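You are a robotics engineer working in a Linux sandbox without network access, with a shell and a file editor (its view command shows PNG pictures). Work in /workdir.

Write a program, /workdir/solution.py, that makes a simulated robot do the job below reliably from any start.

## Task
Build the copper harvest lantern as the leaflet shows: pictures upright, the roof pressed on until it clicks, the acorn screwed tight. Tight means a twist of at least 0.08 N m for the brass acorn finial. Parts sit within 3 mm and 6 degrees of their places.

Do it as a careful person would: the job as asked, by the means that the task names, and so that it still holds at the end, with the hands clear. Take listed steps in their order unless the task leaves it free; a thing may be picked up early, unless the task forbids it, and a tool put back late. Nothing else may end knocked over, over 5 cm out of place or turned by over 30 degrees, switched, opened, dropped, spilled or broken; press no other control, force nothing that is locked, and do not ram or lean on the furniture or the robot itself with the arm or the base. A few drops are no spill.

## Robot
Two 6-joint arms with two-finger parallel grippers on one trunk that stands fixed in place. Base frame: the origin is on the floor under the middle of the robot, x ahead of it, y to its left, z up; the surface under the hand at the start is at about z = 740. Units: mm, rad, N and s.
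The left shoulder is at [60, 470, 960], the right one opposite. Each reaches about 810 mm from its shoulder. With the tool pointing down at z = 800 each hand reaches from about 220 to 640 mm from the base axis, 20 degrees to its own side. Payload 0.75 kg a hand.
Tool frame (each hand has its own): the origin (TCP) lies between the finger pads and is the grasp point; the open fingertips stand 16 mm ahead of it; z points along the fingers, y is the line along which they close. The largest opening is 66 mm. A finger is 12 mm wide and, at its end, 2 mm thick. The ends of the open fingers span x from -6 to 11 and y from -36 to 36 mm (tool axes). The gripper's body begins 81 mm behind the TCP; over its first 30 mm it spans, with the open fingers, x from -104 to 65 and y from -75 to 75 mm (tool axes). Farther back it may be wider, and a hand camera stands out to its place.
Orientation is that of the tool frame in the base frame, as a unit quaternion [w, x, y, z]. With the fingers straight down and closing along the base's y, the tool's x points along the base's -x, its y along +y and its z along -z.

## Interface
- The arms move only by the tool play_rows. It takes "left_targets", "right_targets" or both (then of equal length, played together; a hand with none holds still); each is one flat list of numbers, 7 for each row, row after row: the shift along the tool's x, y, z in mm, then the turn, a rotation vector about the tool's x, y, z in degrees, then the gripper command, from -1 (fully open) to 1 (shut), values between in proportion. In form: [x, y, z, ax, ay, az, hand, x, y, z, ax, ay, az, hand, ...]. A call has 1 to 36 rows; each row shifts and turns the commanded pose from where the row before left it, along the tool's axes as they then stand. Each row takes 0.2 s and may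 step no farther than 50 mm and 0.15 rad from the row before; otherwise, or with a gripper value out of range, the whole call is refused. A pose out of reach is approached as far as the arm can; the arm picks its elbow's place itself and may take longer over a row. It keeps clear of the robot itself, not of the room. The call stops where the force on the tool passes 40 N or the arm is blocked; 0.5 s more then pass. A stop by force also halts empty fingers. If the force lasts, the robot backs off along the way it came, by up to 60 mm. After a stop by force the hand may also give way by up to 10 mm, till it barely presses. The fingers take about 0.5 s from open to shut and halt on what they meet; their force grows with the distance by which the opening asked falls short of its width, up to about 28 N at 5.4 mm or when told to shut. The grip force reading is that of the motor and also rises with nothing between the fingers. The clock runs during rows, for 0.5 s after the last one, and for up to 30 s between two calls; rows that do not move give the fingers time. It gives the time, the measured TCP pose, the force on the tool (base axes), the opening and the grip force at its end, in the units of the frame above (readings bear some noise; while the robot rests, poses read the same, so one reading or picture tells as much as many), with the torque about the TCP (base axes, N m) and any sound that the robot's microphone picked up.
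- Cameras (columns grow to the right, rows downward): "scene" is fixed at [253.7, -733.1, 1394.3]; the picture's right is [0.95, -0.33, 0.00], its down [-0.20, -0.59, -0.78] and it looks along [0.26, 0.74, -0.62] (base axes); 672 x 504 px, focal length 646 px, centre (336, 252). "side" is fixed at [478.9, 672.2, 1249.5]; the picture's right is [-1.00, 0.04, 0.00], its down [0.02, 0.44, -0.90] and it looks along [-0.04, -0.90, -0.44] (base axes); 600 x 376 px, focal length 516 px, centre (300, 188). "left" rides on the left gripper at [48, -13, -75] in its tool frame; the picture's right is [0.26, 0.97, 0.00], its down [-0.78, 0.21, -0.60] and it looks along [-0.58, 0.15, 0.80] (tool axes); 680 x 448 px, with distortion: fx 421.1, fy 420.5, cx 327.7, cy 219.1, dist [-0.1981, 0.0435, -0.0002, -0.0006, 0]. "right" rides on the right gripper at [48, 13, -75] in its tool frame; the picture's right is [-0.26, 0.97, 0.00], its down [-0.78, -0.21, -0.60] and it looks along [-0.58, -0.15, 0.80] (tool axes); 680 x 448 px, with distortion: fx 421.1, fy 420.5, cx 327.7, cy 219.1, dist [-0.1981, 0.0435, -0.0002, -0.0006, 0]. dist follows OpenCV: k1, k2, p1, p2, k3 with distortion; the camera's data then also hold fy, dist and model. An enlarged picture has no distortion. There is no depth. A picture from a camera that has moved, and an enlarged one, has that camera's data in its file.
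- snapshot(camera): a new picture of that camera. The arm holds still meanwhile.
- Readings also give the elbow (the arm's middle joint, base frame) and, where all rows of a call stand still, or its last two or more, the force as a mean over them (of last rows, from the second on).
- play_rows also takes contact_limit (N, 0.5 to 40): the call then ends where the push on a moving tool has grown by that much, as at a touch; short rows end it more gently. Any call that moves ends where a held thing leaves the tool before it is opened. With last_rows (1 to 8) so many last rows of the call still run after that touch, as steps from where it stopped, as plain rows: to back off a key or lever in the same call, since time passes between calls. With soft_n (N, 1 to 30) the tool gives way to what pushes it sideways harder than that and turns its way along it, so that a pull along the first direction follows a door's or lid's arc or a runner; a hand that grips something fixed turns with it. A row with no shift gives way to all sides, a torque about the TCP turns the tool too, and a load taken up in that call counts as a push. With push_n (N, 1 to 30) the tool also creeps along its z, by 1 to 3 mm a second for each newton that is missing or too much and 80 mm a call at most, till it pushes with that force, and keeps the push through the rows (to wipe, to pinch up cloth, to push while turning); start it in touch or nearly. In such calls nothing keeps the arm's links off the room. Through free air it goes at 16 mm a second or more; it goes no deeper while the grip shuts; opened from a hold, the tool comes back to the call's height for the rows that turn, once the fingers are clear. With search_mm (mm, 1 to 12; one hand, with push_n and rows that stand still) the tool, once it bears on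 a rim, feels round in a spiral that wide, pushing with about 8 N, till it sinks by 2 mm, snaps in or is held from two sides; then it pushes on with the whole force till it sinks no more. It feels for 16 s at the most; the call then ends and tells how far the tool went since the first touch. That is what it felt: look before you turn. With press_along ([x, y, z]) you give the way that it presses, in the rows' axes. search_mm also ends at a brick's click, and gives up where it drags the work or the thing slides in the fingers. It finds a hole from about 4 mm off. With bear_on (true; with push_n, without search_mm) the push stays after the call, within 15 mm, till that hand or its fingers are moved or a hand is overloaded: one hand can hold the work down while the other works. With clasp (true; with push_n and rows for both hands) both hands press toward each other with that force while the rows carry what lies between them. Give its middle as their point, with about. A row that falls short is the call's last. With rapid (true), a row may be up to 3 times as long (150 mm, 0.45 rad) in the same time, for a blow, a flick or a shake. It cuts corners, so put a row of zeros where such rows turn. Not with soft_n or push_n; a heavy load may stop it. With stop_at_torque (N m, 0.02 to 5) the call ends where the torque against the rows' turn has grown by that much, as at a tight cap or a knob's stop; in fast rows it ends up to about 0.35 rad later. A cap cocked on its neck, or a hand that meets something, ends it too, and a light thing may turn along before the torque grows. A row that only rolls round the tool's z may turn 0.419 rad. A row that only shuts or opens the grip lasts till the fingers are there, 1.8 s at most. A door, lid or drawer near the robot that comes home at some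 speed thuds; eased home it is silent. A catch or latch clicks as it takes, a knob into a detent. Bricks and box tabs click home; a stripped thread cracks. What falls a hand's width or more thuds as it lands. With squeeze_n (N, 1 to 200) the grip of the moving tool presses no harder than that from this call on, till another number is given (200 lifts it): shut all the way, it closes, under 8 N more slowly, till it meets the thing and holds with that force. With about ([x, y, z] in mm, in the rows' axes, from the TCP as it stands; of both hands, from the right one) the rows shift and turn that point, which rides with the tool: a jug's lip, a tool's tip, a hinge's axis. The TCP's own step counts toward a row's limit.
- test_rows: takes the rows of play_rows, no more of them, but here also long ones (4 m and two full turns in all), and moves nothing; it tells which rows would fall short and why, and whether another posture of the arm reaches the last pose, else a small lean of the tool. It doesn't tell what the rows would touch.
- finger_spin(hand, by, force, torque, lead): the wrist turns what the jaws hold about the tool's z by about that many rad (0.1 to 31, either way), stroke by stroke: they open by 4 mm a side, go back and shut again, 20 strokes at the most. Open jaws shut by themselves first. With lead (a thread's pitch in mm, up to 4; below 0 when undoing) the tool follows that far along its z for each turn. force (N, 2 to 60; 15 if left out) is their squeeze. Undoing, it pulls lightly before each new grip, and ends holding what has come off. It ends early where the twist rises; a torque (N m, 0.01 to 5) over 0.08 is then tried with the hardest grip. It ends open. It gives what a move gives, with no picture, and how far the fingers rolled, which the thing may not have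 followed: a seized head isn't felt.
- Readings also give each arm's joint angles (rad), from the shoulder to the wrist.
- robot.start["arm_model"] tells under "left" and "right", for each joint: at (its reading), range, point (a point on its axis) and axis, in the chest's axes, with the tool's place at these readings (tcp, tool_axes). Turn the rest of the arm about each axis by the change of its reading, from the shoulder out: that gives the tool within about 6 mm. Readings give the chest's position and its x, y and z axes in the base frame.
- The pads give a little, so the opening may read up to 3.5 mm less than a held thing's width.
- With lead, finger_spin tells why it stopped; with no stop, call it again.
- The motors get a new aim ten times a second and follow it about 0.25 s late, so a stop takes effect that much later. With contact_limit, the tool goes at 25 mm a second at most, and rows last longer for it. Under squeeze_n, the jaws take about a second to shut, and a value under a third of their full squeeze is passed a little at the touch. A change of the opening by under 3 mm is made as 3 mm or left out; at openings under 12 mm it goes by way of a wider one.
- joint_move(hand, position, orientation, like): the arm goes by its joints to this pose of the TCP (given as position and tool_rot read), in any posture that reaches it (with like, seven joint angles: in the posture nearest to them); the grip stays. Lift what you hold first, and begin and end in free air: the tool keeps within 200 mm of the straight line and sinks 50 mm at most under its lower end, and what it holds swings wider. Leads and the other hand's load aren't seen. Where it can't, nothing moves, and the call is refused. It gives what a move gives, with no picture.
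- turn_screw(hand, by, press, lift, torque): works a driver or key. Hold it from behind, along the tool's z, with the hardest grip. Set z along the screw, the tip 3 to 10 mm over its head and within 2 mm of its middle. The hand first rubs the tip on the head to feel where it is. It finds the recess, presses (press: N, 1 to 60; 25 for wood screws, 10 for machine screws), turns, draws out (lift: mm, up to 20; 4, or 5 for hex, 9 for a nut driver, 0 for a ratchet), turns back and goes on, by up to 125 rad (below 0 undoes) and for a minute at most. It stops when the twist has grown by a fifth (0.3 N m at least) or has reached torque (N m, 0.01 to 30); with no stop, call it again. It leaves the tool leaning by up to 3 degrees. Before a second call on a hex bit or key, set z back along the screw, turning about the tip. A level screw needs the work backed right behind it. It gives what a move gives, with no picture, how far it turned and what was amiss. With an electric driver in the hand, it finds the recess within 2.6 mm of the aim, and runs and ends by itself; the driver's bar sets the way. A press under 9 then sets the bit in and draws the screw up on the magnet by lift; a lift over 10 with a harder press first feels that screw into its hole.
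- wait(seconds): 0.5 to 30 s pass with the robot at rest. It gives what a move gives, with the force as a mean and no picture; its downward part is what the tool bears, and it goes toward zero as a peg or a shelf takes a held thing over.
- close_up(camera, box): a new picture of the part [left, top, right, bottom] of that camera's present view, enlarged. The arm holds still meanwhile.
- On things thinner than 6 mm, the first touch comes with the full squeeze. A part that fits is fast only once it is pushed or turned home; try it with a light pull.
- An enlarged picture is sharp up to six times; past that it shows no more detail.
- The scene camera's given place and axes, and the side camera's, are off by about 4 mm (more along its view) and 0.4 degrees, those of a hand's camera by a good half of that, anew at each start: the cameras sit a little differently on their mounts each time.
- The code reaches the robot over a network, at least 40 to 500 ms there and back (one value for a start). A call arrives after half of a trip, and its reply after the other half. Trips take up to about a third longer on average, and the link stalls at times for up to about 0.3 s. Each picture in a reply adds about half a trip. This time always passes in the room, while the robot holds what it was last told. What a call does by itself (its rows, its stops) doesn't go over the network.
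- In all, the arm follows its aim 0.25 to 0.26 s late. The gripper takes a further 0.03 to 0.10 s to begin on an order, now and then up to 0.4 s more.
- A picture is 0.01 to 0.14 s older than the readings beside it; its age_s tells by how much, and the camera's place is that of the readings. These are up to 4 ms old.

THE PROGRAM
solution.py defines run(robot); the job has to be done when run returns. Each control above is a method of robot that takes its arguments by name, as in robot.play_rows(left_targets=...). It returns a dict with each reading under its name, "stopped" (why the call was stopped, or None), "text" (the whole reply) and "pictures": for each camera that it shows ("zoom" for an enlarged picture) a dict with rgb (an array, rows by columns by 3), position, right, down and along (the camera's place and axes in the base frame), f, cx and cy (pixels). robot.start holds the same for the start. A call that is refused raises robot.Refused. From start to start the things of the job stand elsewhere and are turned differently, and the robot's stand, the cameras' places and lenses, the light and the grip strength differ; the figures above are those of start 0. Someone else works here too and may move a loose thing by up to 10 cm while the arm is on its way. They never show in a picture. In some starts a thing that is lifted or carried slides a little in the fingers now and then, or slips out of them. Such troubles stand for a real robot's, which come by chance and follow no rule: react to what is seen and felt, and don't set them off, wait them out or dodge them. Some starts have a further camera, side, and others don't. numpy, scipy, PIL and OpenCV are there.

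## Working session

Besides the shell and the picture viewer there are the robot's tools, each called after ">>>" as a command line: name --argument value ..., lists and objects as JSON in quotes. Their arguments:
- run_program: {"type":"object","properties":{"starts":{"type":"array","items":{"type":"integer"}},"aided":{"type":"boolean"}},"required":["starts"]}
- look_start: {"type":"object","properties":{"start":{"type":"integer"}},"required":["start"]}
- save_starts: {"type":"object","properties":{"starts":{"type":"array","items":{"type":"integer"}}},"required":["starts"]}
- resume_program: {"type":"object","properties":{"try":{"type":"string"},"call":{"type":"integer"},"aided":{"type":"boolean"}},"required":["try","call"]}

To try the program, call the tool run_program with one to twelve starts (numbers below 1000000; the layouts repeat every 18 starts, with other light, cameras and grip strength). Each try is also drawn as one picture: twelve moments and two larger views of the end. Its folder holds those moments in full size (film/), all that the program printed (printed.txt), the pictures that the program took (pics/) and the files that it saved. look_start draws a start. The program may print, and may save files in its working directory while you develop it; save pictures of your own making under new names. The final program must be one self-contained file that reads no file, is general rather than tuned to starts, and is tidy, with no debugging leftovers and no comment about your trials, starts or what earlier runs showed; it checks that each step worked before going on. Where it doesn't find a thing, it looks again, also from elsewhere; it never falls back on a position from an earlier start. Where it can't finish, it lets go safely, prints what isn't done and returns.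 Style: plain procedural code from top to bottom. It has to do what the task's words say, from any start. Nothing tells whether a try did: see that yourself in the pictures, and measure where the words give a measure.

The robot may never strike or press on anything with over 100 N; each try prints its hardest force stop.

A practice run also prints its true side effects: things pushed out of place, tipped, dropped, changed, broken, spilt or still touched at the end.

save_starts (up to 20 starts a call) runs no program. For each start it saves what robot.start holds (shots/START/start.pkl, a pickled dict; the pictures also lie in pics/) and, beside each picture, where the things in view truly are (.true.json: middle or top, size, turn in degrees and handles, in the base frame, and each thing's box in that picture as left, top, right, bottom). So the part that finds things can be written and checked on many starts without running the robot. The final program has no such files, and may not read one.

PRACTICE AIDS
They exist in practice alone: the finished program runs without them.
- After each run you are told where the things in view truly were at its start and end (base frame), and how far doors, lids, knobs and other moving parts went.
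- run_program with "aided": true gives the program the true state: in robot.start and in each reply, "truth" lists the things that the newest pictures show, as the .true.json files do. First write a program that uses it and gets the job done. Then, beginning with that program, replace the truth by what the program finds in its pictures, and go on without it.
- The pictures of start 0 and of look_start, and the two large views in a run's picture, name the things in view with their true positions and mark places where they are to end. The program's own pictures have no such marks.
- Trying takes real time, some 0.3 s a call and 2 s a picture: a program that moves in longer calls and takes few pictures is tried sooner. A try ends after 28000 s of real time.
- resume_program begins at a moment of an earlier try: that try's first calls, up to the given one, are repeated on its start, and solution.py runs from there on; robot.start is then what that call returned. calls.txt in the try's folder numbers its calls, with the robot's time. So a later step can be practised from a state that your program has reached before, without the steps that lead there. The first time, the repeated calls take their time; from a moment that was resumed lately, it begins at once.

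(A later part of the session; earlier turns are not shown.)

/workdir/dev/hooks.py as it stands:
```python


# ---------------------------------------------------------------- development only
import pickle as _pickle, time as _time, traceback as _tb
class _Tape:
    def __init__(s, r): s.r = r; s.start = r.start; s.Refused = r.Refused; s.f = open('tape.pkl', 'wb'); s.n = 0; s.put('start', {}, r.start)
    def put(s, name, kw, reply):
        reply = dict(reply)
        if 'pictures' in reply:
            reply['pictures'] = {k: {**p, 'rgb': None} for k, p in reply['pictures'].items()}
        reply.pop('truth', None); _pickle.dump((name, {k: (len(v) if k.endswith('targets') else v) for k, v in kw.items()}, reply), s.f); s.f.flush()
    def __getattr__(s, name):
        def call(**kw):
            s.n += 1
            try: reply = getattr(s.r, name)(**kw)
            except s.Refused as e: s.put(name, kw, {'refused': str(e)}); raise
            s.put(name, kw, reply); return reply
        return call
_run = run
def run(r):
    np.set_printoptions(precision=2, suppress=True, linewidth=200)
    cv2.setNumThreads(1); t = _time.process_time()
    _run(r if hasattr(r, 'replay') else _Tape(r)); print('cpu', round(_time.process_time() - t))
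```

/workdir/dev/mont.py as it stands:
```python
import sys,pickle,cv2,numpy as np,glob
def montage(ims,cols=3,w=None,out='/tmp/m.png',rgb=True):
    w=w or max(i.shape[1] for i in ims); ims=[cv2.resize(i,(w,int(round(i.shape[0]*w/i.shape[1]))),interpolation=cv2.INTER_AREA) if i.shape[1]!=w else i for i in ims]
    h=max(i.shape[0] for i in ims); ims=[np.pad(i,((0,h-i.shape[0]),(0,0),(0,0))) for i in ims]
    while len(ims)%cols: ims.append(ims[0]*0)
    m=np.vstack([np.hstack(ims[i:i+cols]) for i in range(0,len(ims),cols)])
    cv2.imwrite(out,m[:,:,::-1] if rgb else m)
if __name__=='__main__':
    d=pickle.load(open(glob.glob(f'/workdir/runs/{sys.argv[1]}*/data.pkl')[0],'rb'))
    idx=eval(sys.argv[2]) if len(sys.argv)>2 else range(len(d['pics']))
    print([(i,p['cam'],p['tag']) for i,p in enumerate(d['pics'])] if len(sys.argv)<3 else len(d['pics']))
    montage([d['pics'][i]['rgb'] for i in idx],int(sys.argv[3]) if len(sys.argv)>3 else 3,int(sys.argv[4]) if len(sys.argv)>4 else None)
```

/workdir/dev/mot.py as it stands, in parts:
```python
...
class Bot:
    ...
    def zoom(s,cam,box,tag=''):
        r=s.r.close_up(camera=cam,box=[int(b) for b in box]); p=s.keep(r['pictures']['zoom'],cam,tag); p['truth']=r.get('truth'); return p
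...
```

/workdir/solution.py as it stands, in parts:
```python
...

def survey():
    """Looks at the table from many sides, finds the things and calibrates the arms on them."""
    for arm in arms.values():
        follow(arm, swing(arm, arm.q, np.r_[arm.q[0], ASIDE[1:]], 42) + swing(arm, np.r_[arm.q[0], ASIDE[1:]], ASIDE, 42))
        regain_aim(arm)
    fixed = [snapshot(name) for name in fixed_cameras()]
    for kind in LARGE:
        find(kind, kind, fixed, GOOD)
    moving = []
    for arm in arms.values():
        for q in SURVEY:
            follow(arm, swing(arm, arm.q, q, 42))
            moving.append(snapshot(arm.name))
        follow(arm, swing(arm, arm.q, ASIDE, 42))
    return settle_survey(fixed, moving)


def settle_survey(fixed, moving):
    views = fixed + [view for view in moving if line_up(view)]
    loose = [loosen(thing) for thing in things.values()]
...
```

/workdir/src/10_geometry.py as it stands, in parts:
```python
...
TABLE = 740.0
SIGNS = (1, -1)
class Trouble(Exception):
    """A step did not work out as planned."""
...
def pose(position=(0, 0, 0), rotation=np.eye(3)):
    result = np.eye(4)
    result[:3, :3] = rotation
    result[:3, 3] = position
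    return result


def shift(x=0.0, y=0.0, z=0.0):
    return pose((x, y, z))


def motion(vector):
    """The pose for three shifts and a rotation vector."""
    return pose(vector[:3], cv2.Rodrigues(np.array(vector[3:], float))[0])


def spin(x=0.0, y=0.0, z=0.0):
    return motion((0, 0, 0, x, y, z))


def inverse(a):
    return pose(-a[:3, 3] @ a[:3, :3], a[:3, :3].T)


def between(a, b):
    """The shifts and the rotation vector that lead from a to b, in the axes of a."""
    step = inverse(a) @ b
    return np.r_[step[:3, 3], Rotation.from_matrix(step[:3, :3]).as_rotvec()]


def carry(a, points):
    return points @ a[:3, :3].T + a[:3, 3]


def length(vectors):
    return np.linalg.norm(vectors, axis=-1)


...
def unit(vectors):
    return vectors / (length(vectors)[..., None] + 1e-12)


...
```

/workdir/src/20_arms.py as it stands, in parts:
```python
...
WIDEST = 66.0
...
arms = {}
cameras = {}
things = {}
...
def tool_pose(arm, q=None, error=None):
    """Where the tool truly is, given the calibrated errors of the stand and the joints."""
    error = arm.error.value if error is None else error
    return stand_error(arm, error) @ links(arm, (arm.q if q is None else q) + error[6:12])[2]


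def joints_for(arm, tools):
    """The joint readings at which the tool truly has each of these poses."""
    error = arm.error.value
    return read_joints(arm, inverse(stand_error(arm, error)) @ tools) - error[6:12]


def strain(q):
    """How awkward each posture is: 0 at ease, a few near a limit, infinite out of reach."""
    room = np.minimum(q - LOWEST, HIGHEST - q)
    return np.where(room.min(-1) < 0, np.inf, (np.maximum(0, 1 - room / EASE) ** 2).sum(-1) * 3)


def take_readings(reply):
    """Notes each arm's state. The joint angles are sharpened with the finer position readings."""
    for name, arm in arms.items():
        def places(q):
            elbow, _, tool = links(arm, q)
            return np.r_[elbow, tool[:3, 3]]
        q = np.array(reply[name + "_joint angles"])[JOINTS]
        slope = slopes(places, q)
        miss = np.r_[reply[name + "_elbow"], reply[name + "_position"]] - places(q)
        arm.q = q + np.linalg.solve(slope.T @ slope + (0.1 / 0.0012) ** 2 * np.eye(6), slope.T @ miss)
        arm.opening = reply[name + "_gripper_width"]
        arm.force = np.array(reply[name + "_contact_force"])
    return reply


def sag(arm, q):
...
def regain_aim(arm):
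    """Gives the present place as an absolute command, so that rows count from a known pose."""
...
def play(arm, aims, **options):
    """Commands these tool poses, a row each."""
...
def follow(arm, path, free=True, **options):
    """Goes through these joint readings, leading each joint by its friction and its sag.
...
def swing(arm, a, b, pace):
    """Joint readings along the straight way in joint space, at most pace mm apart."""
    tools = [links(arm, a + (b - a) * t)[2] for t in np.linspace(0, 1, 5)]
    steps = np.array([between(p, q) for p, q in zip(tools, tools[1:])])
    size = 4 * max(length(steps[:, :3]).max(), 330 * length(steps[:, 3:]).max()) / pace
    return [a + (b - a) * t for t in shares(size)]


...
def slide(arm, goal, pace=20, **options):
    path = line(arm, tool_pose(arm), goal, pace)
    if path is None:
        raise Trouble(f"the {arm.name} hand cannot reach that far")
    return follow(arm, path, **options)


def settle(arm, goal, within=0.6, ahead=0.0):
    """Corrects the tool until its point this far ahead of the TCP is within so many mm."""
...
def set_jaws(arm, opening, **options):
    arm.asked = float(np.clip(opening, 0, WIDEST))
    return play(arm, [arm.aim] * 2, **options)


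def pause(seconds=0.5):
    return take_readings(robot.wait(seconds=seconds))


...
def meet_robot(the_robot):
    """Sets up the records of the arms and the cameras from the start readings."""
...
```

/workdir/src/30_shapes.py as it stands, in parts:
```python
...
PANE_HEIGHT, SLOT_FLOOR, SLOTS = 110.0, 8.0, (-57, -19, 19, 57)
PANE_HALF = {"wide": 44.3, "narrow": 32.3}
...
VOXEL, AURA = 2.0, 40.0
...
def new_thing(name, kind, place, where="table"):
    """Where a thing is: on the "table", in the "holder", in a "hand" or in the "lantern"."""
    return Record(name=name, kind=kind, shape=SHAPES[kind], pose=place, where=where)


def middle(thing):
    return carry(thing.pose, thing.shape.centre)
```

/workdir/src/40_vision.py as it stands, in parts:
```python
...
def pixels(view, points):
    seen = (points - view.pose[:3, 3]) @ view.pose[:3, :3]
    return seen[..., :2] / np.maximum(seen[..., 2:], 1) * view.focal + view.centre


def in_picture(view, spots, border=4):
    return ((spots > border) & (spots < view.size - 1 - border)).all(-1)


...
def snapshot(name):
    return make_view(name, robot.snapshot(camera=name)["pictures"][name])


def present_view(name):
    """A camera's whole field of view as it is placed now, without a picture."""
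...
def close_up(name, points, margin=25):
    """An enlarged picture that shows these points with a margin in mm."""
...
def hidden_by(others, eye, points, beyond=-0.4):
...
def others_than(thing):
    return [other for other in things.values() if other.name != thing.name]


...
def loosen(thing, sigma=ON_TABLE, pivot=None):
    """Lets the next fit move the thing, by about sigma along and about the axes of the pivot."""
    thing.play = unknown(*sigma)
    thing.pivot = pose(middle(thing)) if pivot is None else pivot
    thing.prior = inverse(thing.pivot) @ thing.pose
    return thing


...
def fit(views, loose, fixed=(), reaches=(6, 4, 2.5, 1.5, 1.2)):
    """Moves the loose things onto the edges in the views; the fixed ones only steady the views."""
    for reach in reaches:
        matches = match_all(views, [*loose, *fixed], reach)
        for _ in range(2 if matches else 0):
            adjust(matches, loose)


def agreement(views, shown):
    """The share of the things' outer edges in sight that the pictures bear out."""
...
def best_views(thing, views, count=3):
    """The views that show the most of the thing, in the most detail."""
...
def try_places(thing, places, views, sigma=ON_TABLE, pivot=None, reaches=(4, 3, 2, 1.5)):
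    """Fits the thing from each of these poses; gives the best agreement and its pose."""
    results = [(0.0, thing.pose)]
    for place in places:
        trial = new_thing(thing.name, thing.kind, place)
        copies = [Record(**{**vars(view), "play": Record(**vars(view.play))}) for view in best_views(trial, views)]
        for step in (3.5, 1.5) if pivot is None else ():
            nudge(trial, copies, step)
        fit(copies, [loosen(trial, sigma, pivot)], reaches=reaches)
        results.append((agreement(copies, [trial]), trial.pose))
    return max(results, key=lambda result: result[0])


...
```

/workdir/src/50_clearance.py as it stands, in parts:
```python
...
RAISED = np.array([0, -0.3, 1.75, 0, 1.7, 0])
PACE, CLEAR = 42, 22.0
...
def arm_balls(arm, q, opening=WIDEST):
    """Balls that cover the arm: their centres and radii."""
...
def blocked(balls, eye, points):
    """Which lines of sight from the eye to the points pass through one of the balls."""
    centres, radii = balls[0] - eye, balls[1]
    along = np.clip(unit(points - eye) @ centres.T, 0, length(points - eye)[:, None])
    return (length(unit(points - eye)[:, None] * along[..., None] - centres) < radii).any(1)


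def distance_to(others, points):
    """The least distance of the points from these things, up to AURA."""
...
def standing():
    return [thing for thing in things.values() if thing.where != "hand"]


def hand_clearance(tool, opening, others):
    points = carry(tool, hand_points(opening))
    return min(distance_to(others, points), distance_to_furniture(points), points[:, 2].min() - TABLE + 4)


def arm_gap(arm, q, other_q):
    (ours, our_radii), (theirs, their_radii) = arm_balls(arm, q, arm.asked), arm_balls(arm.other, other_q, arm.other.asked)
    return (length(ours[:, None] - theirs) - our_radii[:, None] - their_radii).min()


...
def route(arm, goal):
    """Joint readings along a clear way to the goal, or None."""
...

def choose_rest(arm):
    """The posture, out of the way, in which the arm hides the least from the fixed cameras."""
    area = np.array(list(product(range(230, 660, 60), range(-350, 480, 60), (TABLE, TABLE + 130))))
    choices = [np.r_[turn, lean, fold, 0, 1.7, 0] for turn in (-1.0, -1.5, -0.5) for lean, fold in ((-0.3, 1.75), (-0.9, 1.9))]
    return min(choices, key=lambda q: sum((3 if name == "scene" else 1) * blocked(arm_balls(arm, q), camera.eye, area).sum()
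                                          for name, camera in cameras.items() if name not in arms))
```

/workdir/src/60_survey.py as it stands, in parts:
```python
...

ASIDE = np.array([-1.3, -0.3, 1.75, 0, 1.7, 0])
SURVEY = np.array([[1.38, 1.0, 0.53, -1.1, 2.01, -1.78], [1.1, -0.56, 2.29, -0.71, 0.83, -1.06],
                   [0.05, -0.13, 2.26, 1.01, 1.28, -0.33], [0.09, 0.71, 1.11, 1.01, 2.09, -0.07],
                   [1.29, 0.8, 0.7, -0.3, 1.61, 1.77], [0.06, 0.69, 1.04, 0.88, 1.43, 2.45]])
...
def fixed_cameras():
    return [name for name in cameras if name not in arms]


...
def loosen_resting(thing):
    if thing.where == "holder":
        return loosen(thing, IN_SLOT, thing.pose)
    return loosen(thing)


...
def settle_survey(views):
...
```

```bash
cd /workdir; python3 - <<'E'
s=open('src/40_vision.py').read()
s=s.replace('''        copies = [Record(**{**vars(view), "play": Record(**vars(view.play))}) for view in best_views(trial, views)]
''','''        copies = [Record(**{**vars(view), "play": Record(value=view.play.value, sigma=2 * view.play.sigma)})
                  for view in best_views(trial, views)]
''')
s=s.replace('''        results.append((agreement(copies, [trial]), trial.pose))
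''','''        if distance_to(others_than(trial), carry(trial.pose, trial.shape.skin)) > -5:
            results.append((agreement(copies, [trial]), trial.pose))
''')
open('src/40_vision.py','w').write(s)
s=open('src/20_arms.py').read()
s=s.replace('''        arm.force = np.array(reply[name + "_contact_force"])
''','''        arm.force = np.array(reply[name + "_contact_force"])
        if arm.load is not None:
            arm.load.pose = tool_pose(arm) @ arm.load.held
''')
open('src/20_arms.py','w').write(s)
s=open('src/50_clearance.py').read()
s=s.replace('''def choose_rest''','''def travel(arm, goal):
    """Takes the arm to a posture by a clear way, after moving the other arm off if need be."""
    if arm.adrift:
        regain_aim(arm)
    path = route(arm, goal) if arm_gap(arm, goal, arm.other.q) > 15 else None
    if path is None and not at_rest(arm.other) and arm.other.load is None:
        go_to_rest(arm.other)
        path = route(arm, goal)
    if path is None:
        raise Trouble(f"the {arm.name} arm finds no clear way")
    expect_free(follow(arm, path))


def expect_free(reply):
    if reply["stopped"]:
        raise Trouble(f"a move was stopped: {reply['stopped']}")


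def at_rest(arm):
    return np.abs(arm.q - arm.rest).max() < 0.1


def go_to_rest(arm):
    if not at_rest(arm):
        path = route(arm, arm.rest)
        if path is None:
            raise Trouble(f"the {arm.name} arm finds no clear way back")
        expect_free(follow(arm, path))


def choose_rest''')
open('src/50_clearance.py','w').write(s)
s=open('src/60_survey.py').read()
s=s.replace("ASIDE = np.array([-1.3, -0.3, 1.75, 0, 1.7, 0])\n","")
s+='''

def survey():
    """Looks at the table from many sides, finds the things and calibrates the arms on them."""
    for arm in arms.values():
        arm.rest = choose_rest(arm)
        high = np.r_[arm.q[0], RAISED[1:]]
        expect_free(follow(arm, swing(arm, arm.q, high, PACE) + swing(arm, high, arm.rest, PACE)))
        regain_aim(arm)
    views = [snapshot(name) for name in fixed_cameras()]
    for arm in arms.values():
        for q in SURVEY:
            expect_free(follow(arm, swing(arm, arm.q, q, PACE)))
            views.append(snapshot(arm.name))
        expect_free(follow(arm, swing(arm, arm.q, arm.rest, PACE)))
    return settle_survey(views)


'''
open('src/60_survey.py','w').write(s)
E
cat > src/70_plans.py <<'E'
# ---------------------------------------------------------------- planning a move

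PAD_MIDDLE, FINGERTIP = 2.5, 16.0
TILTS = np.radians([0, 10, -10, 20, -20, 30, -30, 40, -40, 48, -48, 58, -58])
ROUND = np.radians(np.arange(0, 360, 15))
QUARTERS = np.radians([0, 90, 180, 270])
LEAST_ROOM = 3.0


def grip_pose(point, yaw, tilt, ahead=0.0, across=PAD_MIDDLE):
    """The tool pose, tilted about its closing line, that has this point between its pads."""
    return pose(point) @ spin(z=yaw) @ spin(y=np.pi + tilt) @ shift(-across, 0, -ahead)


def low_grip(point, yaw, tilt, floor, across=PAD_MIDDLE):
    """The grip on this point that reaches as far past it as a floor at this height allows."""
    past = (point[2] - floor - 6 * abs(np.sin(tilt))) / np.cos(tilt)
    return grip_pose(point, yaw, tilt, FINGERTIP - np.clip(past, 2, 16), across)


def is_upright(place):
    return place[2, 2] > 0.9


def grips(thing):
    """The ways to take a thing as it lies now: the tool's pose in its axes, the width, and a cost."""
    kind, found = thing.kind, []
    if not is_upright(thing.pose):
        point = carry(thing.pose, (0, 0, 12.0 if kind == "acorn" else 50.0))
        along = np.arctan2(thing.pose[1, 2], thing.pose[0, 2])
        for yaw, tilt in product(ROUND, TILTS):
            tool = low_grip(point, along + yaw, tilt, TABLE + 1.5)
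            width = 2 * np.abs(carry(inverse(tool) @ thing.pose, thing.shape.skin)[:, 1]).max()
            if width < 55:
                found.append((inverse(thing.pose) @ tool, width, 8 * abs(np.sin(yaw))))
    elif kind in PANE_HALF:
        found = [(grip_pose((x, 0, PANE_HEIGHT - 10), yaw, tilt), 3.6, abs(x) / 12)
                 for x, yaw, tilt in product((0, -14, 14), (0, np.pi), TILTS)]
    elif kind == "candle":
        found = [(grip_pose((0, 0, 60), yaw, tilt), 40, 0) for yaw, tilt in product(ROUND, TILTS)]
    elif kind == "ring":
        found = [(low_grip((0, 0, 5.8), yaw, tilt, 1.0), 56.6, 0) for yaw, tilt in product(ROUND, TILTS)]
    elif kind == "acorn":
        found = [(low_grip((0, 0, 12), yaw, tilt, 2.5, 0), 26.5, 0) for yaw, tilt in product(ROUND, TILTS)]
    elif kind == "roof":
        found = [(low_grip((0, 0, 47), yaw, tilt, 35.5), 35.2, 0) for yaw, tilt in product(QUARTERS, TILTS)]
    elif kind == "frame":
        found = [(grip_pose((48 * a, 36 * b, z), yaw, tilt), 14, 0)
                 for a, b, z, yaw, tilt in product(SIGNS, SIGNS, (95,), QUARTERS, TILTS)]
    return [Record(pose=grip, width=width, opening=min(WIDEST, width + 20),
                   cost=cost + 4 * (1 + (thing.pose @ grip)[2, 2])) for grip, width, cost in found]


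def way_room(tools, opening, others):
    """The least clearance of the hand on the straight ways through these poses."""
    least = AURA
    for a, b in zip(tools, tools[1:]):
        step = between(a, b)
        for t in np.linspace(0, 1, int(length(step[:3]) / 14) + 2):
            least = min(least, hand_clearance(a @ motion(step * t), opening, others))
            if least < LEAST_ROOM:
                return least
    return least


def room_cost(room):
    return np.inf if room < LEAST_ROOM else 12 / room


def pose_above(arm, tool, height):
    """A pose this high over the tool's, drawn toward the shoulder, square to the jaws, if need be."""
    back = unit(np.cross(tool[:3, 1], (0, 0, 1)))
    back *= np.sign(back @ (arm.shoulder - tool[:3, 3]))
    poses = np.array([pose((0, 0, height) + back * way) @ tool for way in (0, 25, 50, 80)])
    costs = strain(joints_for(arm, poses)) + 0.5 * np.arange(4)
    return poses[costs.argmin()], costs.min()


def plan_move(thing, goals, entry, costs=0.0, hands=None):
    """The best hand and grip to bring a thing to one of these poses, coming down so far; or None.

    The plan holds the tool's poses over and at the thing, and over and at the goal.
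    """
    goals, others, options = np.array(goals), others_than(thing), []
    height = PANE_HEIGHT + 12 if thing.where == "holder" else 70
    for arm, grip in product(hands or arms.values(), grips(thing)):
        take = thing.pose @ grip.pose
        cost = grip.cost + strain(joints_for(arm, np.array([take, shift(z=20) @ take]))).max()
        if np.isfinite(cost):
            above, more = pose_above(arm, take, height)
            puts = goals @ grip.pose
            totals = (cost + more + costs + strain(joints_for(arm, puts))
                      + strain(joints_for(arm, shift(z=entry) @ puts)) + 4 * (1 + puts[:, 2, 2]))
            plan = Record(thing=thing, arm=arm, grip=grip, take=take, above=above, room=None)
            options += [(totals[k], plan, k) for k in np.argsort(totals)[:40] if totals[k] < np.inf and puts[k, 2, 2] < -0.4]
    best = Record(cost=np.inf)
    for cost, plan, k in sorted(options, key=lambda option: option[0])[:1500]:
        if cost + 2 * room_cost(20) > best.cost:
            break
        if plan.room is None:
            plan.room = way_room([plan.take, shift(z=20) @ plan.take, plan.above], plan.grip.opening, others)
        if cost + room_cost(plan.room) < best.cost:
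            put = goals[k] @ plan.grip.pose
            room = way_room([put, shift(z=entry) @ put], min(WIDEST, plan.grip.width + 8), others)
            cost += room_cost(plan.room) + room_cost(room)
            if cost < best.cost:
                best = Record(**vars(plan), cost=cost, goal=goals[k], choice=k, entry=entry)
    return best if np.isfinite(best.cost) else None


E
cat > src/80_handling.py <<'E'
# ---------------------------------------------------------------- taking and setting down

IN_HAND = ([3, 0.7, 3], [0.01, 0.06, 0.01])


def pick_up(plan):
    """Looks at the thing from close by, grips it and lifts it."""
    arm, thing, grip = plan.arm, plan.thing, plan.grip
    if arm.asked < WIDEST:
        set_jaws(arm, WIDEST)
    travel(arm, joints_for(arm, plan.above))
    before, view = thing.pose, snapshot(arm.name)
    fit([view], [loosen_resting(thing)], reaches=(6, 4, 2.5, 1.5, 1.2))
    print("   look", thing.name, between(before, thing.pose), agreement([view], [thing]))
    take = pose(middle(thing) - carry(before, thing.shape.centre)) @ plan.take
    if thing.shape.turns or not is_upright(thing.pose):
        take = thing.pose @ grip.pose
    arm.asked = grip.opening
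    expect_free(slide(arm, shift(z=20) @ take))
    settle(arm, shift(z=20) @ take, 1.2)
    expect_free(slide(arm, take, 7))
    settle(arm, take, 0.8)
    print("   take miss", between(take, tool_pose(arm)))
    set_jaws(arm, 0)
    pause()
    print("   width", arm.opening, between(take, tool_pose(arm)))
    if not grip.width - 6 < arm.opening < grip.width + 3 or arm.opening < 0.5:
        raise Trouble(f"the {thing.name} is not between the fingers")
    miss = inverse(tool_pose(arm)) @ take
    thing.held, thing.where, arm.load = shift(miss[0, 3], 0, miss[2, 3]) @ inverse(take) @ thing.pose, "hand", thing
    expect_free(slide(arm, shift(z=20) @ take, 7))
    expect_free(slide(arm, pose(take[:3, 3] - plan.take[:3, 3]) @ plan.above))


def let_go(arm, opening, where):
    thing, arm.load = arm.load, None
    thing.where = where
    set_jaws(arm, opening)


def watch_postures(arm, points):
    """Postures from which the hand's camera has these points in view, the best first."""
    centre, tools, costs = points.mean(0), [], []
    for bearing, height, distance, roll in product(np.radians(np.arange(0, 360, 15)), np.radians([12, 25, 40]),
                                                   (230, 290, 370, 470), np.radians([0, 45, -45, 90, -90, 180])):
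        camera = pose(centre) @ spin(z=bearing) @ spin(x=-np.pi / 2 - height) @ spin(z=np.pi + roll) @ shift(z=-distance)
        tools.append(camera @ inverse(arm.mount))
        costs.append(distance / 80 + height)
    postures = joints_for(arm, np.array(tools))
    costs = costs + strain(postures) + 0.3 * np.abs(postures - arm.q).max(1)
    return [(costs[k], postures[k]) for k in np.argsort(costs) if costs[k] < np.inf]


def choose_watch(arm, points, busy):
    """A posture to watch these points from, while the other arm takes the busy postures."""
    balls, best = arm_balls(arm.other, busy[0], arm.other.opening), (np.inf, None)
    centre = points.mean(0)
    around = [thing for thing in standing() if length(middle(thing)[:2] - centre[:2]) > 70]
    for cost, q in watch_postures(arm, points):
        if cost > best[0]:
            break
        tool = tool_pose(arm, q)
        eye = (tool @ arm.mount)[:3, 3]
        if min(arm_gap(arm, q, other_q) for other_q in busy) > 30 and hand_clearance(tool, WIDEST, things.values()) > 25:
            cost += 8 * (blocked(balls, eye, points) | hidden_by(around, eye, points)).mean()
            best = min(best, (cost, q), key=lambda choice: choice[0])
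    return best[1]


def views_of(points, names):
    """Enlarged pictures of these points from those of the cameras that can see them."""
    views = []
    for name in names:
        view = present_view(name)
        seen = in_picture(view, pixels(view, points))
        for arm in arms.values():
            if arm.name != name:
                seen &= ~blocked(arm_balls(arm, arm.q, arm.opening), view.pose[:3, 3], points)
        if seen.mean() > 0.3:
            views.append(close_up(name, points))
    return views


E
cat > dev/x_frame.py <<'E'
def run(r):
    meet_robot(r); survey()
    f=things['frame']; print({n:t.pose[:3,3].round() for n,t in things.items()})
    plan=plan_move(f,[f.pose],40); arm=plan.arm
    print(arm.name,plan.cost,plan.room,plan.grip.pose)
    pts=carry(f.pose,f.shape.skin[::40])
    q=choose_watch(arm.other,pts+[0,0,30],[joints_for(arm,plan.take),joints_for(arm,plan.above)]); print('watch',q)
    travel(arm.other,q)
    pick_up(plan)
    print(pause(1)['text'])
    def meas():
        views=views_of(carry(f.pose,f.shape.skin[::40]),cameras); b=f.pose
        fit(views,[loosen(f,([4]*3,[.1]*3),tool_pose(arm))],reaches=(14,10,7,5,3,2,1.2))
        print('in hand',between(b,f.pose)*[1,1,1,57,57,57],[round(agreement([v],[f]),2) for v in views])
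        f.held=inverse(tool_pose(arm))@f.pose
    meas(); wait=pause(5); meas()
    slide(arm,shift(z=10)@plan.take); slide(arm,shift(z=-2)@plan.take,5); meas()
    let_go(arm,34,'table'); slide(arm,plan.above); go_to_rest(arm)
E
python3 dev/build.py x_frame; cd dev; python3 ev.py "[12,3]"; cat > pl.py <<'E'
from rp import *
def load(st):
    meet_robot(Record(start=pickle.load(open(f'/workdir/shots/{st}/start.pkl','rb'))))
    T,E=pickle.load(open(f'/tmp/lay{st}.pkl','rb'))
    for n,(k,p,w) in T.items(): things[n]=new_thing(n,k,p,w)
    for n,e in E.items(): cameras[n].error.value=e
    for a in arms.values(): a.rest=choose_rest(a); a.q=a.rest.copy()
def tilt(T): return round(np.degrees(np.arccos(-T[2,2])))
if __name__=='__main__':
  for st in range(18):
    load(st); t0=time.time(); out=[]
    for n,t in things.items():
        if n=='holder': continue
        p=plan_move(t,[t.pose],20); out.append(f"{n.split()[-2 if ' ' in n else 0][:3]}:"+(f"{p.arm.name[0]}{tilt(p.take)}/{p.cost:.0f}" if p else 'NONE'))
    print(st,things['frame'].pose[:2,3].round(),*out,[a.rest[:2] for a in arms.values()],round(time.time()-t0,1))
E
python3 pl.py
```

```text
1362 lines
12 20 s 2 n=10 off[-1.63 -1.47] fra0.7/0.1 hol0.2/0.2 wid0.1/0.2 wid0.9/0.2 nar0.2/0.2 nar0.1/0.2 roo1.2/-0.6 can1.3 rin1.7 aco0.7
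   agree 0.68 play [2.  2.  2.1]
3 19 s 2 n=10 off[3.33 1.01] fra1.7/0.0 roo1.2/-0.1 hol1.7/0.3 wid0.8/0.1 wid1.3/0.6 nar0.4/0.3 nar1.1/-0.2 can0.3 rin0.7 aco0.4
   agree 0.79 play [2.5 2.6 2.9]
0 [427. -62.] fra:r0/1 roo:l40/3 wid:r2/2 wid:r2/2 nar:r2/2 nar:r2/2 can:r0/1 rin:l10/5 aco:NONE [array([-1. , -0.3]), array([-1. , -0.3])] 1.4
1 [455.  53.] fra:l0/1 roo:l0/1 wid:r48/11 wid:r20/3 nar:r30/5 nar:r2/2 can:l0/1 rin:l10/5 aco:NONE [array([-1. , -0.3]), array([-1.5, -0.3])] 1.6
2 [478.  30.] fra:l10/1 roo:l0/1 wid:r2/2 wid:r2/2 nar:r2/2 nar:r2/2 can:l0/1 rin:r0/5 aco:r30/12 [array([-1. , -0.9]), array([-1. , -0.9])] 1.8
3 [333.  81.] fra:l0/1 roo:l20/2 wid:r2/2 wid:r20/3 nar:r2/1 nar:r1/2 can:r10/1 rin:r0/5 aco:r20/5 [array([-1. , -0.3]), array([-1.5, -0.3])] 2.1
4 [ 586. -122.] fra:r10/1 roo:l10/1 wid:r2/2 wid:r2/2 nar:r2/2 nar:r2/2 can:r0/1 rin:l0/5 aco:l10/5 [array([-1. , -0.9]), array([-1. , -0.3])] 2.4
5 [403.  39.] fra:l0/1 roo:l10/1 wid:r2/2 wid:r2/2 nar:r2/2 nar:r2/2 can:r30/2 rin:l0/5 aco:l40/16 [array([-0.5, -0.9]), array([-1.5, -0.3])] 2.0
6 [506.  48.] fra:l10/1 roo:l0/1 wid:r2/2 wid:r2/2 nar:r2/2 nar:r2/2 can:r10/1 rin:l0/5 aco:r0/10 [array([-1. , -0.3]), array([-1.5, -0.3])] 2.0
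7 [328. 148.] fra:l0/1 roo:l0/1 wid:r20/2 wid:r20/2 nar:r10/2 nar:r20/2 can:l0/1 rin:l0/5 aco:l30/6 [array([-1. , -0.3]), array([-1.5, -0.3])] 1.8/workdir/dev/pl.py:8: RuntimeWarning: invalid value encountered in arccos
  def tilt(T): return round(np.degrees(np.arccos(-T[2,2])))
Traceback (most recent call last):
  File "/workdir/dev/pl.py", line 14, in <module>
    p=plan_move(t,[t.pose],20); out.append(f"{n.split()[-2 if ' ' in n else 0][:3]}:"+(f"{p.arm.name[0]}{tilt(p.take)}/{p.cost:.0f}" if p else 'NONE'))
                                                                                                         ~~~~^^^^^^^^
  File "/workdir/dev/pl.py", line 8, in tilt
    def tilt(T): return round(np.degrees(np.arccos(-T[2,2])))
                        ~~~~~^^^^^^^^^^^^^^^^^^^^^^^^^^^^^^^^
ValueError: cannot convert float NaN to integer
```

>>> run_program --starts '[0,3]'

```text
start 0: the program ran to its end; ended at 141 s after 59 calls; force stops 0; side effects: none; picture: runs/014_start0/film.png
truly, at the start (base frame, mm): copper lantern frame middle [433.0, -64.0, 804.0], turned -108.0 degrees; slim flameless candle middle [303.0, -191.0, 787.0], turned 74.0 degrees; red berry ring middle [483.0, 68.0, 746.0], turned 41.0 degrees; wide pumpkin pane middle [543.0, -274.0, 803.0], turned -110.0 degrees; wide pumpkin pane middle [471.0, -248.0, 803.0], turned -110.0 degrees; narrow leaf pane middle [507.0, -261.0, 803.0], turned -110.0 degrees; narrow leaf pane middle [436.0, -234.0, 803.0], turned -110.0 degrees; copper lantern roof middle [625.0, 83.0, 772.0], turned -98.0 degrees; brass acorn finial middle [638.0, -207.0, 752.0], turned 47.0 degrees; pane holder middle [491.0, -255.0, 752.0], turned -110.0 degrees
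truly, at the end (base frame, mm): copper lantern frame middle [432.0, -64.0, 804.0], turned -108.0 degrees; slim flameless candle middle [303.0, -191.0, 787.0], turned 74.0 degrees; red berry ring middle [483.0, 68.0, 746.0], turned 41.0 degrees; wide pumpkin pane middle [543.0, -274.0, 803.0], turned -110.0 degrees; wide pumpkin pane middle [471.0, -248.0, 803.0], turned -110.0 degrees; narrow leaf pane middle [507.0, -261.0, 803.0], turned -110.0 degrees; narrow leaf pane middle [436.0, -234.0, 803.0], turned -110.0 degrees; copper lantern roof middle [625.0, 83.0, 772.0], turned -98.0 degrees; brass acorn finial middle [638.0, -207.0, 752.0], turned 47.0 degrees; pane holder middle [491.0, -255.0, 752.0], turned -110.0 degrees; lantern leaflet middle [808.0, -144.0, 873.0], turned -87.0 degrees
{'frame': array([426., -61., 740.]), 'roof': array([619.,  87., 740.]), 'holder': array([ 485., -253.,  740.]), 'first wide pane': array([ 538., -272.,  748.]), 'second wide pane': array([ 467., -246.,  748.]), 'first narrow pane': array([ 432., -233.,  748.]), 'second narrow pane': array([ 503., -259.,  748.]), 'candle': array([ 296., -189.,  740.]), 'ring': array([476.,  71., 740.]), 'acorn': array([ 637., -221.,  754.])}
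right 0.6000045633724186 40.0 [[ -1.    0.    0.  -45.5]
 [  0.    1.    0.   36. ]
 [ -0.    0.   -1.   95. ]
 [  0.    0.    0.    1. ]]
watch [ 0.51  0.87  1.29  1.09  1.19 -1.26]
   look frame [-0.27 -0.02  0.17 -0.    0.   -0.  ] 0.8666806234608685
   take miss [-0.23 -0.6  -0.97  0.   -0.   -0.  ]
   width 13.9 [-0.44 -0.5  -0.89  0.   -0.   -0.  ]
time_s: 121.3
left_position: [447.1, 70.7, 830.1]
left_tool_rot: [0.091, 0.508, 0.725, -0.456]
left_contact_force: [-0.5, -0.2, -0.3]
left_mean force: [-0.38, 0.22, -0.21]
left_torque: [-0.03, -0.04, 0.0]
left_gripper_width: 65.9
left_grip_force: 0.1
left_joint angles: [0.503, 0.866, 0.0, 1.29, 1.086, 1.189, -1.271]
left_elbow: [294.2, 341.1, 1109.0]
right_position: [383.8, -93.7, 902.1]
right_tool_rot: [0.007, -0.625, 0.78, -0.029]
right_contact_force: [3.4, 4.1, -4.8]
right_mean force: [3.34, 4.15, -4.67]
right_torque: [-0.12, 0.09, -0.01]
right_gripper_width: 13.8
right_grip_force: 28.6
right_joint angles: [0.883, 0.55, 0.0, 1.302, -0.061, 1.288, -0.452]
right_elbow: [192.0, -310.0, 1185.1]
chest position: [-0.0, 0.1, 959.9]
chest axes: [[1.0, 0.0, -0.0001], [0.0, 1.0, 0.0], [0.0001, 0.0, 1.0]]
in hand [-0.98  0.72 -0.35  0.25  0.73 -0.19] [np.float64(0.93), np.float64(0.83), np.float64(0.83)]
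in hand [ 0.1   0.11  0.1   0.02 -0.02 -0.01] [np.float64(0.93), np.float64(0.82), np.float64(0.83)]
in hand [ 0.81 -0.36  0.88 -0.28 -0.59 -0.1 ] [np.float64(0.95), np.float64(0.88), np.float64(0.77)]
cpu 14

start 3: the program crashed; ended at 138 s after 44 calls; force stops 0; side effects: none; picture: runs/014_start3/film.png
truly, at the start (base frame, mm): copper lantern frame middle [329.0, 78.0, 804.0], turned 114.0 degrees; slim flameless candle middle [545.0, -132.0, 787.0], turned 30.0 degrees; red berry ring middle [403.0, -146.0, 746.0], turned -143.0 degrees; wide pumpkin pane middle [606.0, -299.0, 803.0], turned -99.0 degrees; wide pumpkin pane middle [531.0, -288.0, 803.0], turned -99.0 degrees; narrow leaf pane middle [568.0, -293.0, 803.0], turned -99.0 degrees; narrow leaf pane middle [493.0, -282.0, 803.0], turned -99.0 degrees; copper lantern roof middle [556.0, 107.0, 772.0], turned -75.0 degrees; brass acorn finial middle [464.0, -45.0, 752.0], turned -86.0 degrees
truly, at the end (base frame, mm): copper lantern frame middle [292.0, 90.0, 804.0], turned 120.0 degrees; slim flameless candle middle [545.0, -132.0, 787.0], turned 30.0 degrees; red berry ring middle [403.0, -146.0, 746.0], turned -143.0 degrees; wide pumpkin pane middle [606.0, -299.0, 803.0], turned -99.0 degrees; wide pumpkin pane middle [531.0, -288.0, 803.0], turned -99.0 degrees; narrow leaf pane middle [568.0, -293.0, 803.0], turned -99.0 degrees; narrow leaf pane middle [493.0, -282.0, 803.0], turned -99.0 degrees; copper lantern roof middle [556.0, 107.0, 772.0], turned -75.0 degrees; brass acorn finial middle [464.0, -45.0, 752.0], turned -86.0 degrees; pane holder middle [551.0, -291.0, 752.0], turned -99.0 degrees; lantern leaflet middle [758.0, -168.0, 873.0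], turned -88.0 degrees
{'frame': array([333.,  80., 740.]), 'roof': array([560., 109., 740.]), 'holder': array([ 555., -291.,  740.]), 'first wide pane': array([ 535., -288.,  748.]), 'second wide pane': array([ 610., -299.,  748.]), 'first narrow pane': array([ 498., -282.,  748.]), 'second narrow pane': array([ 573., -293.,  748.]), 'candle': array([ 549., -131.,  740.]), 'ring': array([ 406., -144.,  740.]), 'acorn': array([482., -34., 755.])}
left 0.6000090256599607 40.0 [[-0.  -1.   0.  48. ]
 [-1.   0.   0.  38.5]
 [-0.   0.  -1.  95. ]
 [ 0.   0.   0.   1. ]]
watch [ 0.62  0.9   1.24  0.94  1.41 -1.37]
   look frame [ 0.05 -0.35  0.03  0.    0.   -0.  ] 0.834429875153284
   take miss [-0.49 -0.29 -0.04 -0.   -0.   -0.  ]
   width 13.9 [-0.5  -0.08  0.07  0.    0.   -0.  ]
Traceback (most recent call last):
  File "solution.py", line 1362, in run
    _run(r if hasattr(r, 'replay') else _Tape(r)); print('cpu', round(_time.process_time() - t))
    ~~~~^^^^^^^^^^^^^^^^^^^^^^^^^^^^^^^^^^^^^^^^^
  File "solution.py", line 1330, in run
    pick_up(plan)
    ~~~~~~~^^^^^^
  File "solution.py", line 1270, in pick_up
    expect_free(slide(arm, pose(take[:3, 3] - plan.take[:3, 3]) @ plan.above))
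    ~~~~~~~~~~~^^^^^^^^^^^^^^^^^^^^^^^^^^^^^^^^^^^^^^^^^^^^^^^^^^^^^^^^^^^^^^^
  File "solution.py", line 986, in expect_free
    raise Trouble(f"a move was stopped: {reply['stopped']}")
<run_path>.Trouble: a move was stopped: stopped in row 6 (left hand): the held thing left the tool; the commanded pose is now the measured one
```

```bash
cd /workdir/dev; sed -i 's/np.arccos(-T\[2,2\])/np.arccos(np.clip(-T[2,2],-1,1))/' pl.py; python3 pl.py | cut -c1-125 | tail -10; cat ../runs/014*/printed.txt; ls -la ../runs/014_start0
```

```text
8 [638. 337.] fra:l0/1 roo:l0/1 wid:r10/2 wid:r2/2 nar:r2/2 nar:r2/2 can:r48/13 rin:l0/5 aco:l0/4 [array([-0.5, -0.3]), array
9 [357.  43.] fra:l0/1 roo:l0/1 wid:r58/12 wid:r40/5 nar:r48/8 nar:r30/5 can:l0/1 rin:l0/5 aco:r10/5 [array([-1. , -0.9]), ar
10 [548.  -1.] fra:r30/2 roo:l0/1 wid:r2/2 wid:r2/2 nar:r2/2 nar:r2/2 can:l10/1 rin:l0/5 aco:r0/4 [array([-1. , -0.9]), array
11 [414.  95.] fra:l0/1 roo:l10/1 wid:r30/5 wid:r10/2 nar:r20/3 nar:r2/2 can:l0/1 rin:NONE aco:l20/5 [array([-1. , -0.9]), ar
12 [250. 203.] fra:l0/1 wid:l10/2 wid:l20/3 nar:l10/2 nar:l20/2 roo:l0/1 can:l0/1 rin:l10/5 aco:l40/8 [array([-0.5, -0.9]), a
13 [562.  39.] fra:l20/1 roo:l10/1 wid:r2/2 wid:r2/2 nar:r2/2 nar:r2/2 can:l0/1 rin:l0/5 aco:l0/4 [array([-1. , -0.9]), array
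14 [308. -68.] fra:l0/1 roo:l10/1 wid:r2/2 wid:r10/2 nar:r2/2 nar:r2/2 can:l10/1 rin:l0/5 aco:l0/4 [array([-1. , -0.9]), arra
15 [585. 140.] fra:l10/1 roo:l0/1 wid:l48/7 wid:r10/3 nar:l48/8 nar:r2/2 can:l0/1 rin:l0/5 aco:l0/4 [array([-1. , -0.9]), arr
16 [521.  61.] fra:l10/1 roo:l0/1 wid:r40/5 wid:r10/2 nar:r10/2 nar:r20/3 can:r0/1 rin:r0/5 aco:r10/5 [array([-1. , -0.3]), a
17 [411.  48.] fra:l0/1 roo:l10/1 wid:NONE wid:r58/19 nar:r10/3 nar:NONE can:r48/9 rin:l0/5 aco:l40/9 [array([-1. , -0.3]), a
{'frame': array([426., -61., 740.]), 'roof': array([619.,  87., 740.]), 'holder': array([ 485., -253.,  740.]), 'first wide pane': array([ 538., -272.,  748.]), 'second wide pane': array([ 467., -246.,  748.]), 'first narrow pane': array([ 432., -233.,  748.]), 'second narrow pane': array([ 503., -259.,  748.]), 'candle': array([ 296., -189.,  740.]), 'ring': array([476.,  71., 740.]), 'acorn': array([ 637., -221.,  754.])}
right 0.6000045633724186 40.0 [[ -1.    0.    0.  -45.5]
 [  0.    1.    0.   36. ]
 [ -0.    0.   -1.   95. ]
 [  0.    0.    0.    1. ]]
watch [ 0.51  0.87  1.29  1.09  1.19 -1.26]
   look frame [-0.27 -0.02  0.17 -0.    0.   -0.  ] 0.8666806234608685
   take miss [-0.23 -0.6  -0.97  0.   -0.   -0.  ]
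   width 13.9 [-0.44 -0.5  -0.89  0.   -0.   -0.  ]
time_s: 121.3
left_position: [447.1, 70.7, 830.1]
left_tool_rot: [0.091, 0.508, 0.725, -0.456]
left_contact_force: [-0.5, -0.2, -0.3]
left_mean force: [-0.38, 0.22, -0.21]
left_torque: [-0.03, -0.04, 0.0]
left_gripper_width: 65.9
left_grip_force: 0.1
left_joint angles: [0.503, 0.866, 0.0, 1.29, 1.086, 1.189, -1.271]
left_elbow: [294.2, 341.1, 1109.0]
right_position: [383.8, -93.7, 902.1]
right_tool_rot: [0.007, -0.625, 0.78, -0.029]
right_contact_force: [3.4, 4.1, -4.8]
right_mean force: [3.34, 4.15, -4.67]
right_torque: [-0.12, 0.09, -0.01]
right_gripper_width: 13.8
right_grip_force: 28.6
right_joint angles: [0.883, 0.55, 0.0, 1.302, -0.061, 1.288, -0.452]
right_elbow: [192.0, -310.0, 1185.1]
chest position: [-0.0, 0.1, 959.9]
chest axes: [[1.0, 0.0, -0.0001], [0.0, 1.0, 0.0], [0.0001, 0.0, 1.0]]
in hand [-0.98  0.72 -0.35  0.25  0.73 -0.19] [np.float64(0.93), np.float64(0.83), np.float64(0.83)]
in hand [ 0.1   0.11  0.1   0.02 -0.02 -0.01] [np.float64(0.93), np.float64(0.82), np.float64(0.83)]
in hand [ 0.81 -0.36  0.88 -0.28 -0.59 -0.1 ] [np.float64(0.95), np.float64(0.88), np.float64(0.77)]
cpu 14
{'frame': array([333.,  80., 740.]), 'roof': array([560., 109., 740.]), 'holder': array([ 555., -291.,  740.]), 'first wide pane': array([ 535., -288.,  748.]), 'second wide pane': array([ 610., -299.,  748.]), 'first narrow pane': array([ 498., -282.,  748.]), 'second narrow pane': array([ 573., -293.,  748.]), 'candle': array([ 549., -131.,  740.]), 'ring': array([ 406., -144.,  740.]), 'acorn': array([482., -34., 755.])}
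left 0.6000090256599607 40.0 [[-0.  -1.   0.  48. ]
 [-1.   0.   0.  38.5]
 [-0.   0.  -1.  95. ]
 [ 0.   0.   0.   1. ]]
watch [ 0.62  0.9   1.24  0.94  1.41 -1.37]
   look frame [ 0.05 -0.35  0.03  0.    0.   -0.  ] 0.834429875153284
   take miss [-0.49 -0.29 -0.04 -0.   -0.   -0.  ]
   width 13.9 [-0.5  -0.08  0.07  0.    0.   -0.  ]
Traceback (most recent call last):
  File "solution.py", line 1362, in run
    _run(r if hasattr(r, 'replay') else _Tape(r)); print('cpu', round(_time.process_time() - t))
    ~~~~^^^^^^^^^^^^^^^^^^^^^^^^^^^^^^^^^^^^^^^^^
  File "solution.py", line 1330, in run
    pick_up(plan)
    ~~~~~~~^^^^^^
  File "solution.py", line 1270, in pick_up
    expect_free(slide(arm, pose(take[:3, 3] - plan.take[:3, 3]) @ plan.above))
    ~~~~~~~~~~~^^^^^^^^^^^^^^^^^^^^^^^^^^^^^^^^^^^^^^^^^^^^^^^^^^^^^^^^^^^^^^^
  File "solution.py", line 986, in expect_free
    raise Trouble(f"a move was stopped: {reply['stopped']}")
<run_path>.Trouble: a move was stopped: stopped in row 6 (left hand): the held thing left the tool; the commanded pose is now the measured one
total 1292
drwxr-xr-x  4 agent agent    4096 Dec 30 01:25 .
drwxr-xr-x 36 agent agent    4096 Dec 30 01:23 ..
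-rw-r--r--  1 agent agent    1159 Jan  1  1970 calls.txt
drwxr-xr-x  2 agent agent    4096 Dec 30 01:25 film
-rw-r--r--  1 agent agent 1232753 Jan  1  1970 film.png
drwxr-xr-x  2 agent agent    4096 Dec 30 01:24 pics
-rw-r--r--  1 agent agent    1904 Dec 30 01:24 printed.txt
-rw-r--r--  1 agent agent   62949 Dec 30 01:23 solution.py
```

```bash
cd /workdir; sed -i "s/r if hasattr(r, 'replay') else _Tape(r)/r if type(r).__name__ == 'Replay' else _Tape(r)/" dev/hooks.py; ls runs/014_start3/film; tail -8 runs/014_start3/calls.txt; python3 - <<'E'
import sys; sys.path.insert(0,'dev')
from mont import *
fs=sorted(glob.glob('runs/014_start3/film/*'))[-3:]+sorted(glob.glob('runs/014_start0/pics/*zoom.png'))[:3]
montage([cv2.imread(f) for f in fs],3,600,rgb=False)
E
```

```text
00_0s.png
01_11s.png
02_12s.png
03_31s.png
04_45s.png
05_50s.png
06_63s.png
07_69s.png
08_83s.png
09_118s.png
10_125s.png
11_138s.png
37 127.4 s play_rows
38 129.3 s play_rows
39 130.6 s play_rows
40 131.9 s play_rows
41 133.2 s play_rows
42 134.3 s wait
43 136.2 s play_rows
44 138.3 s play_rows
```

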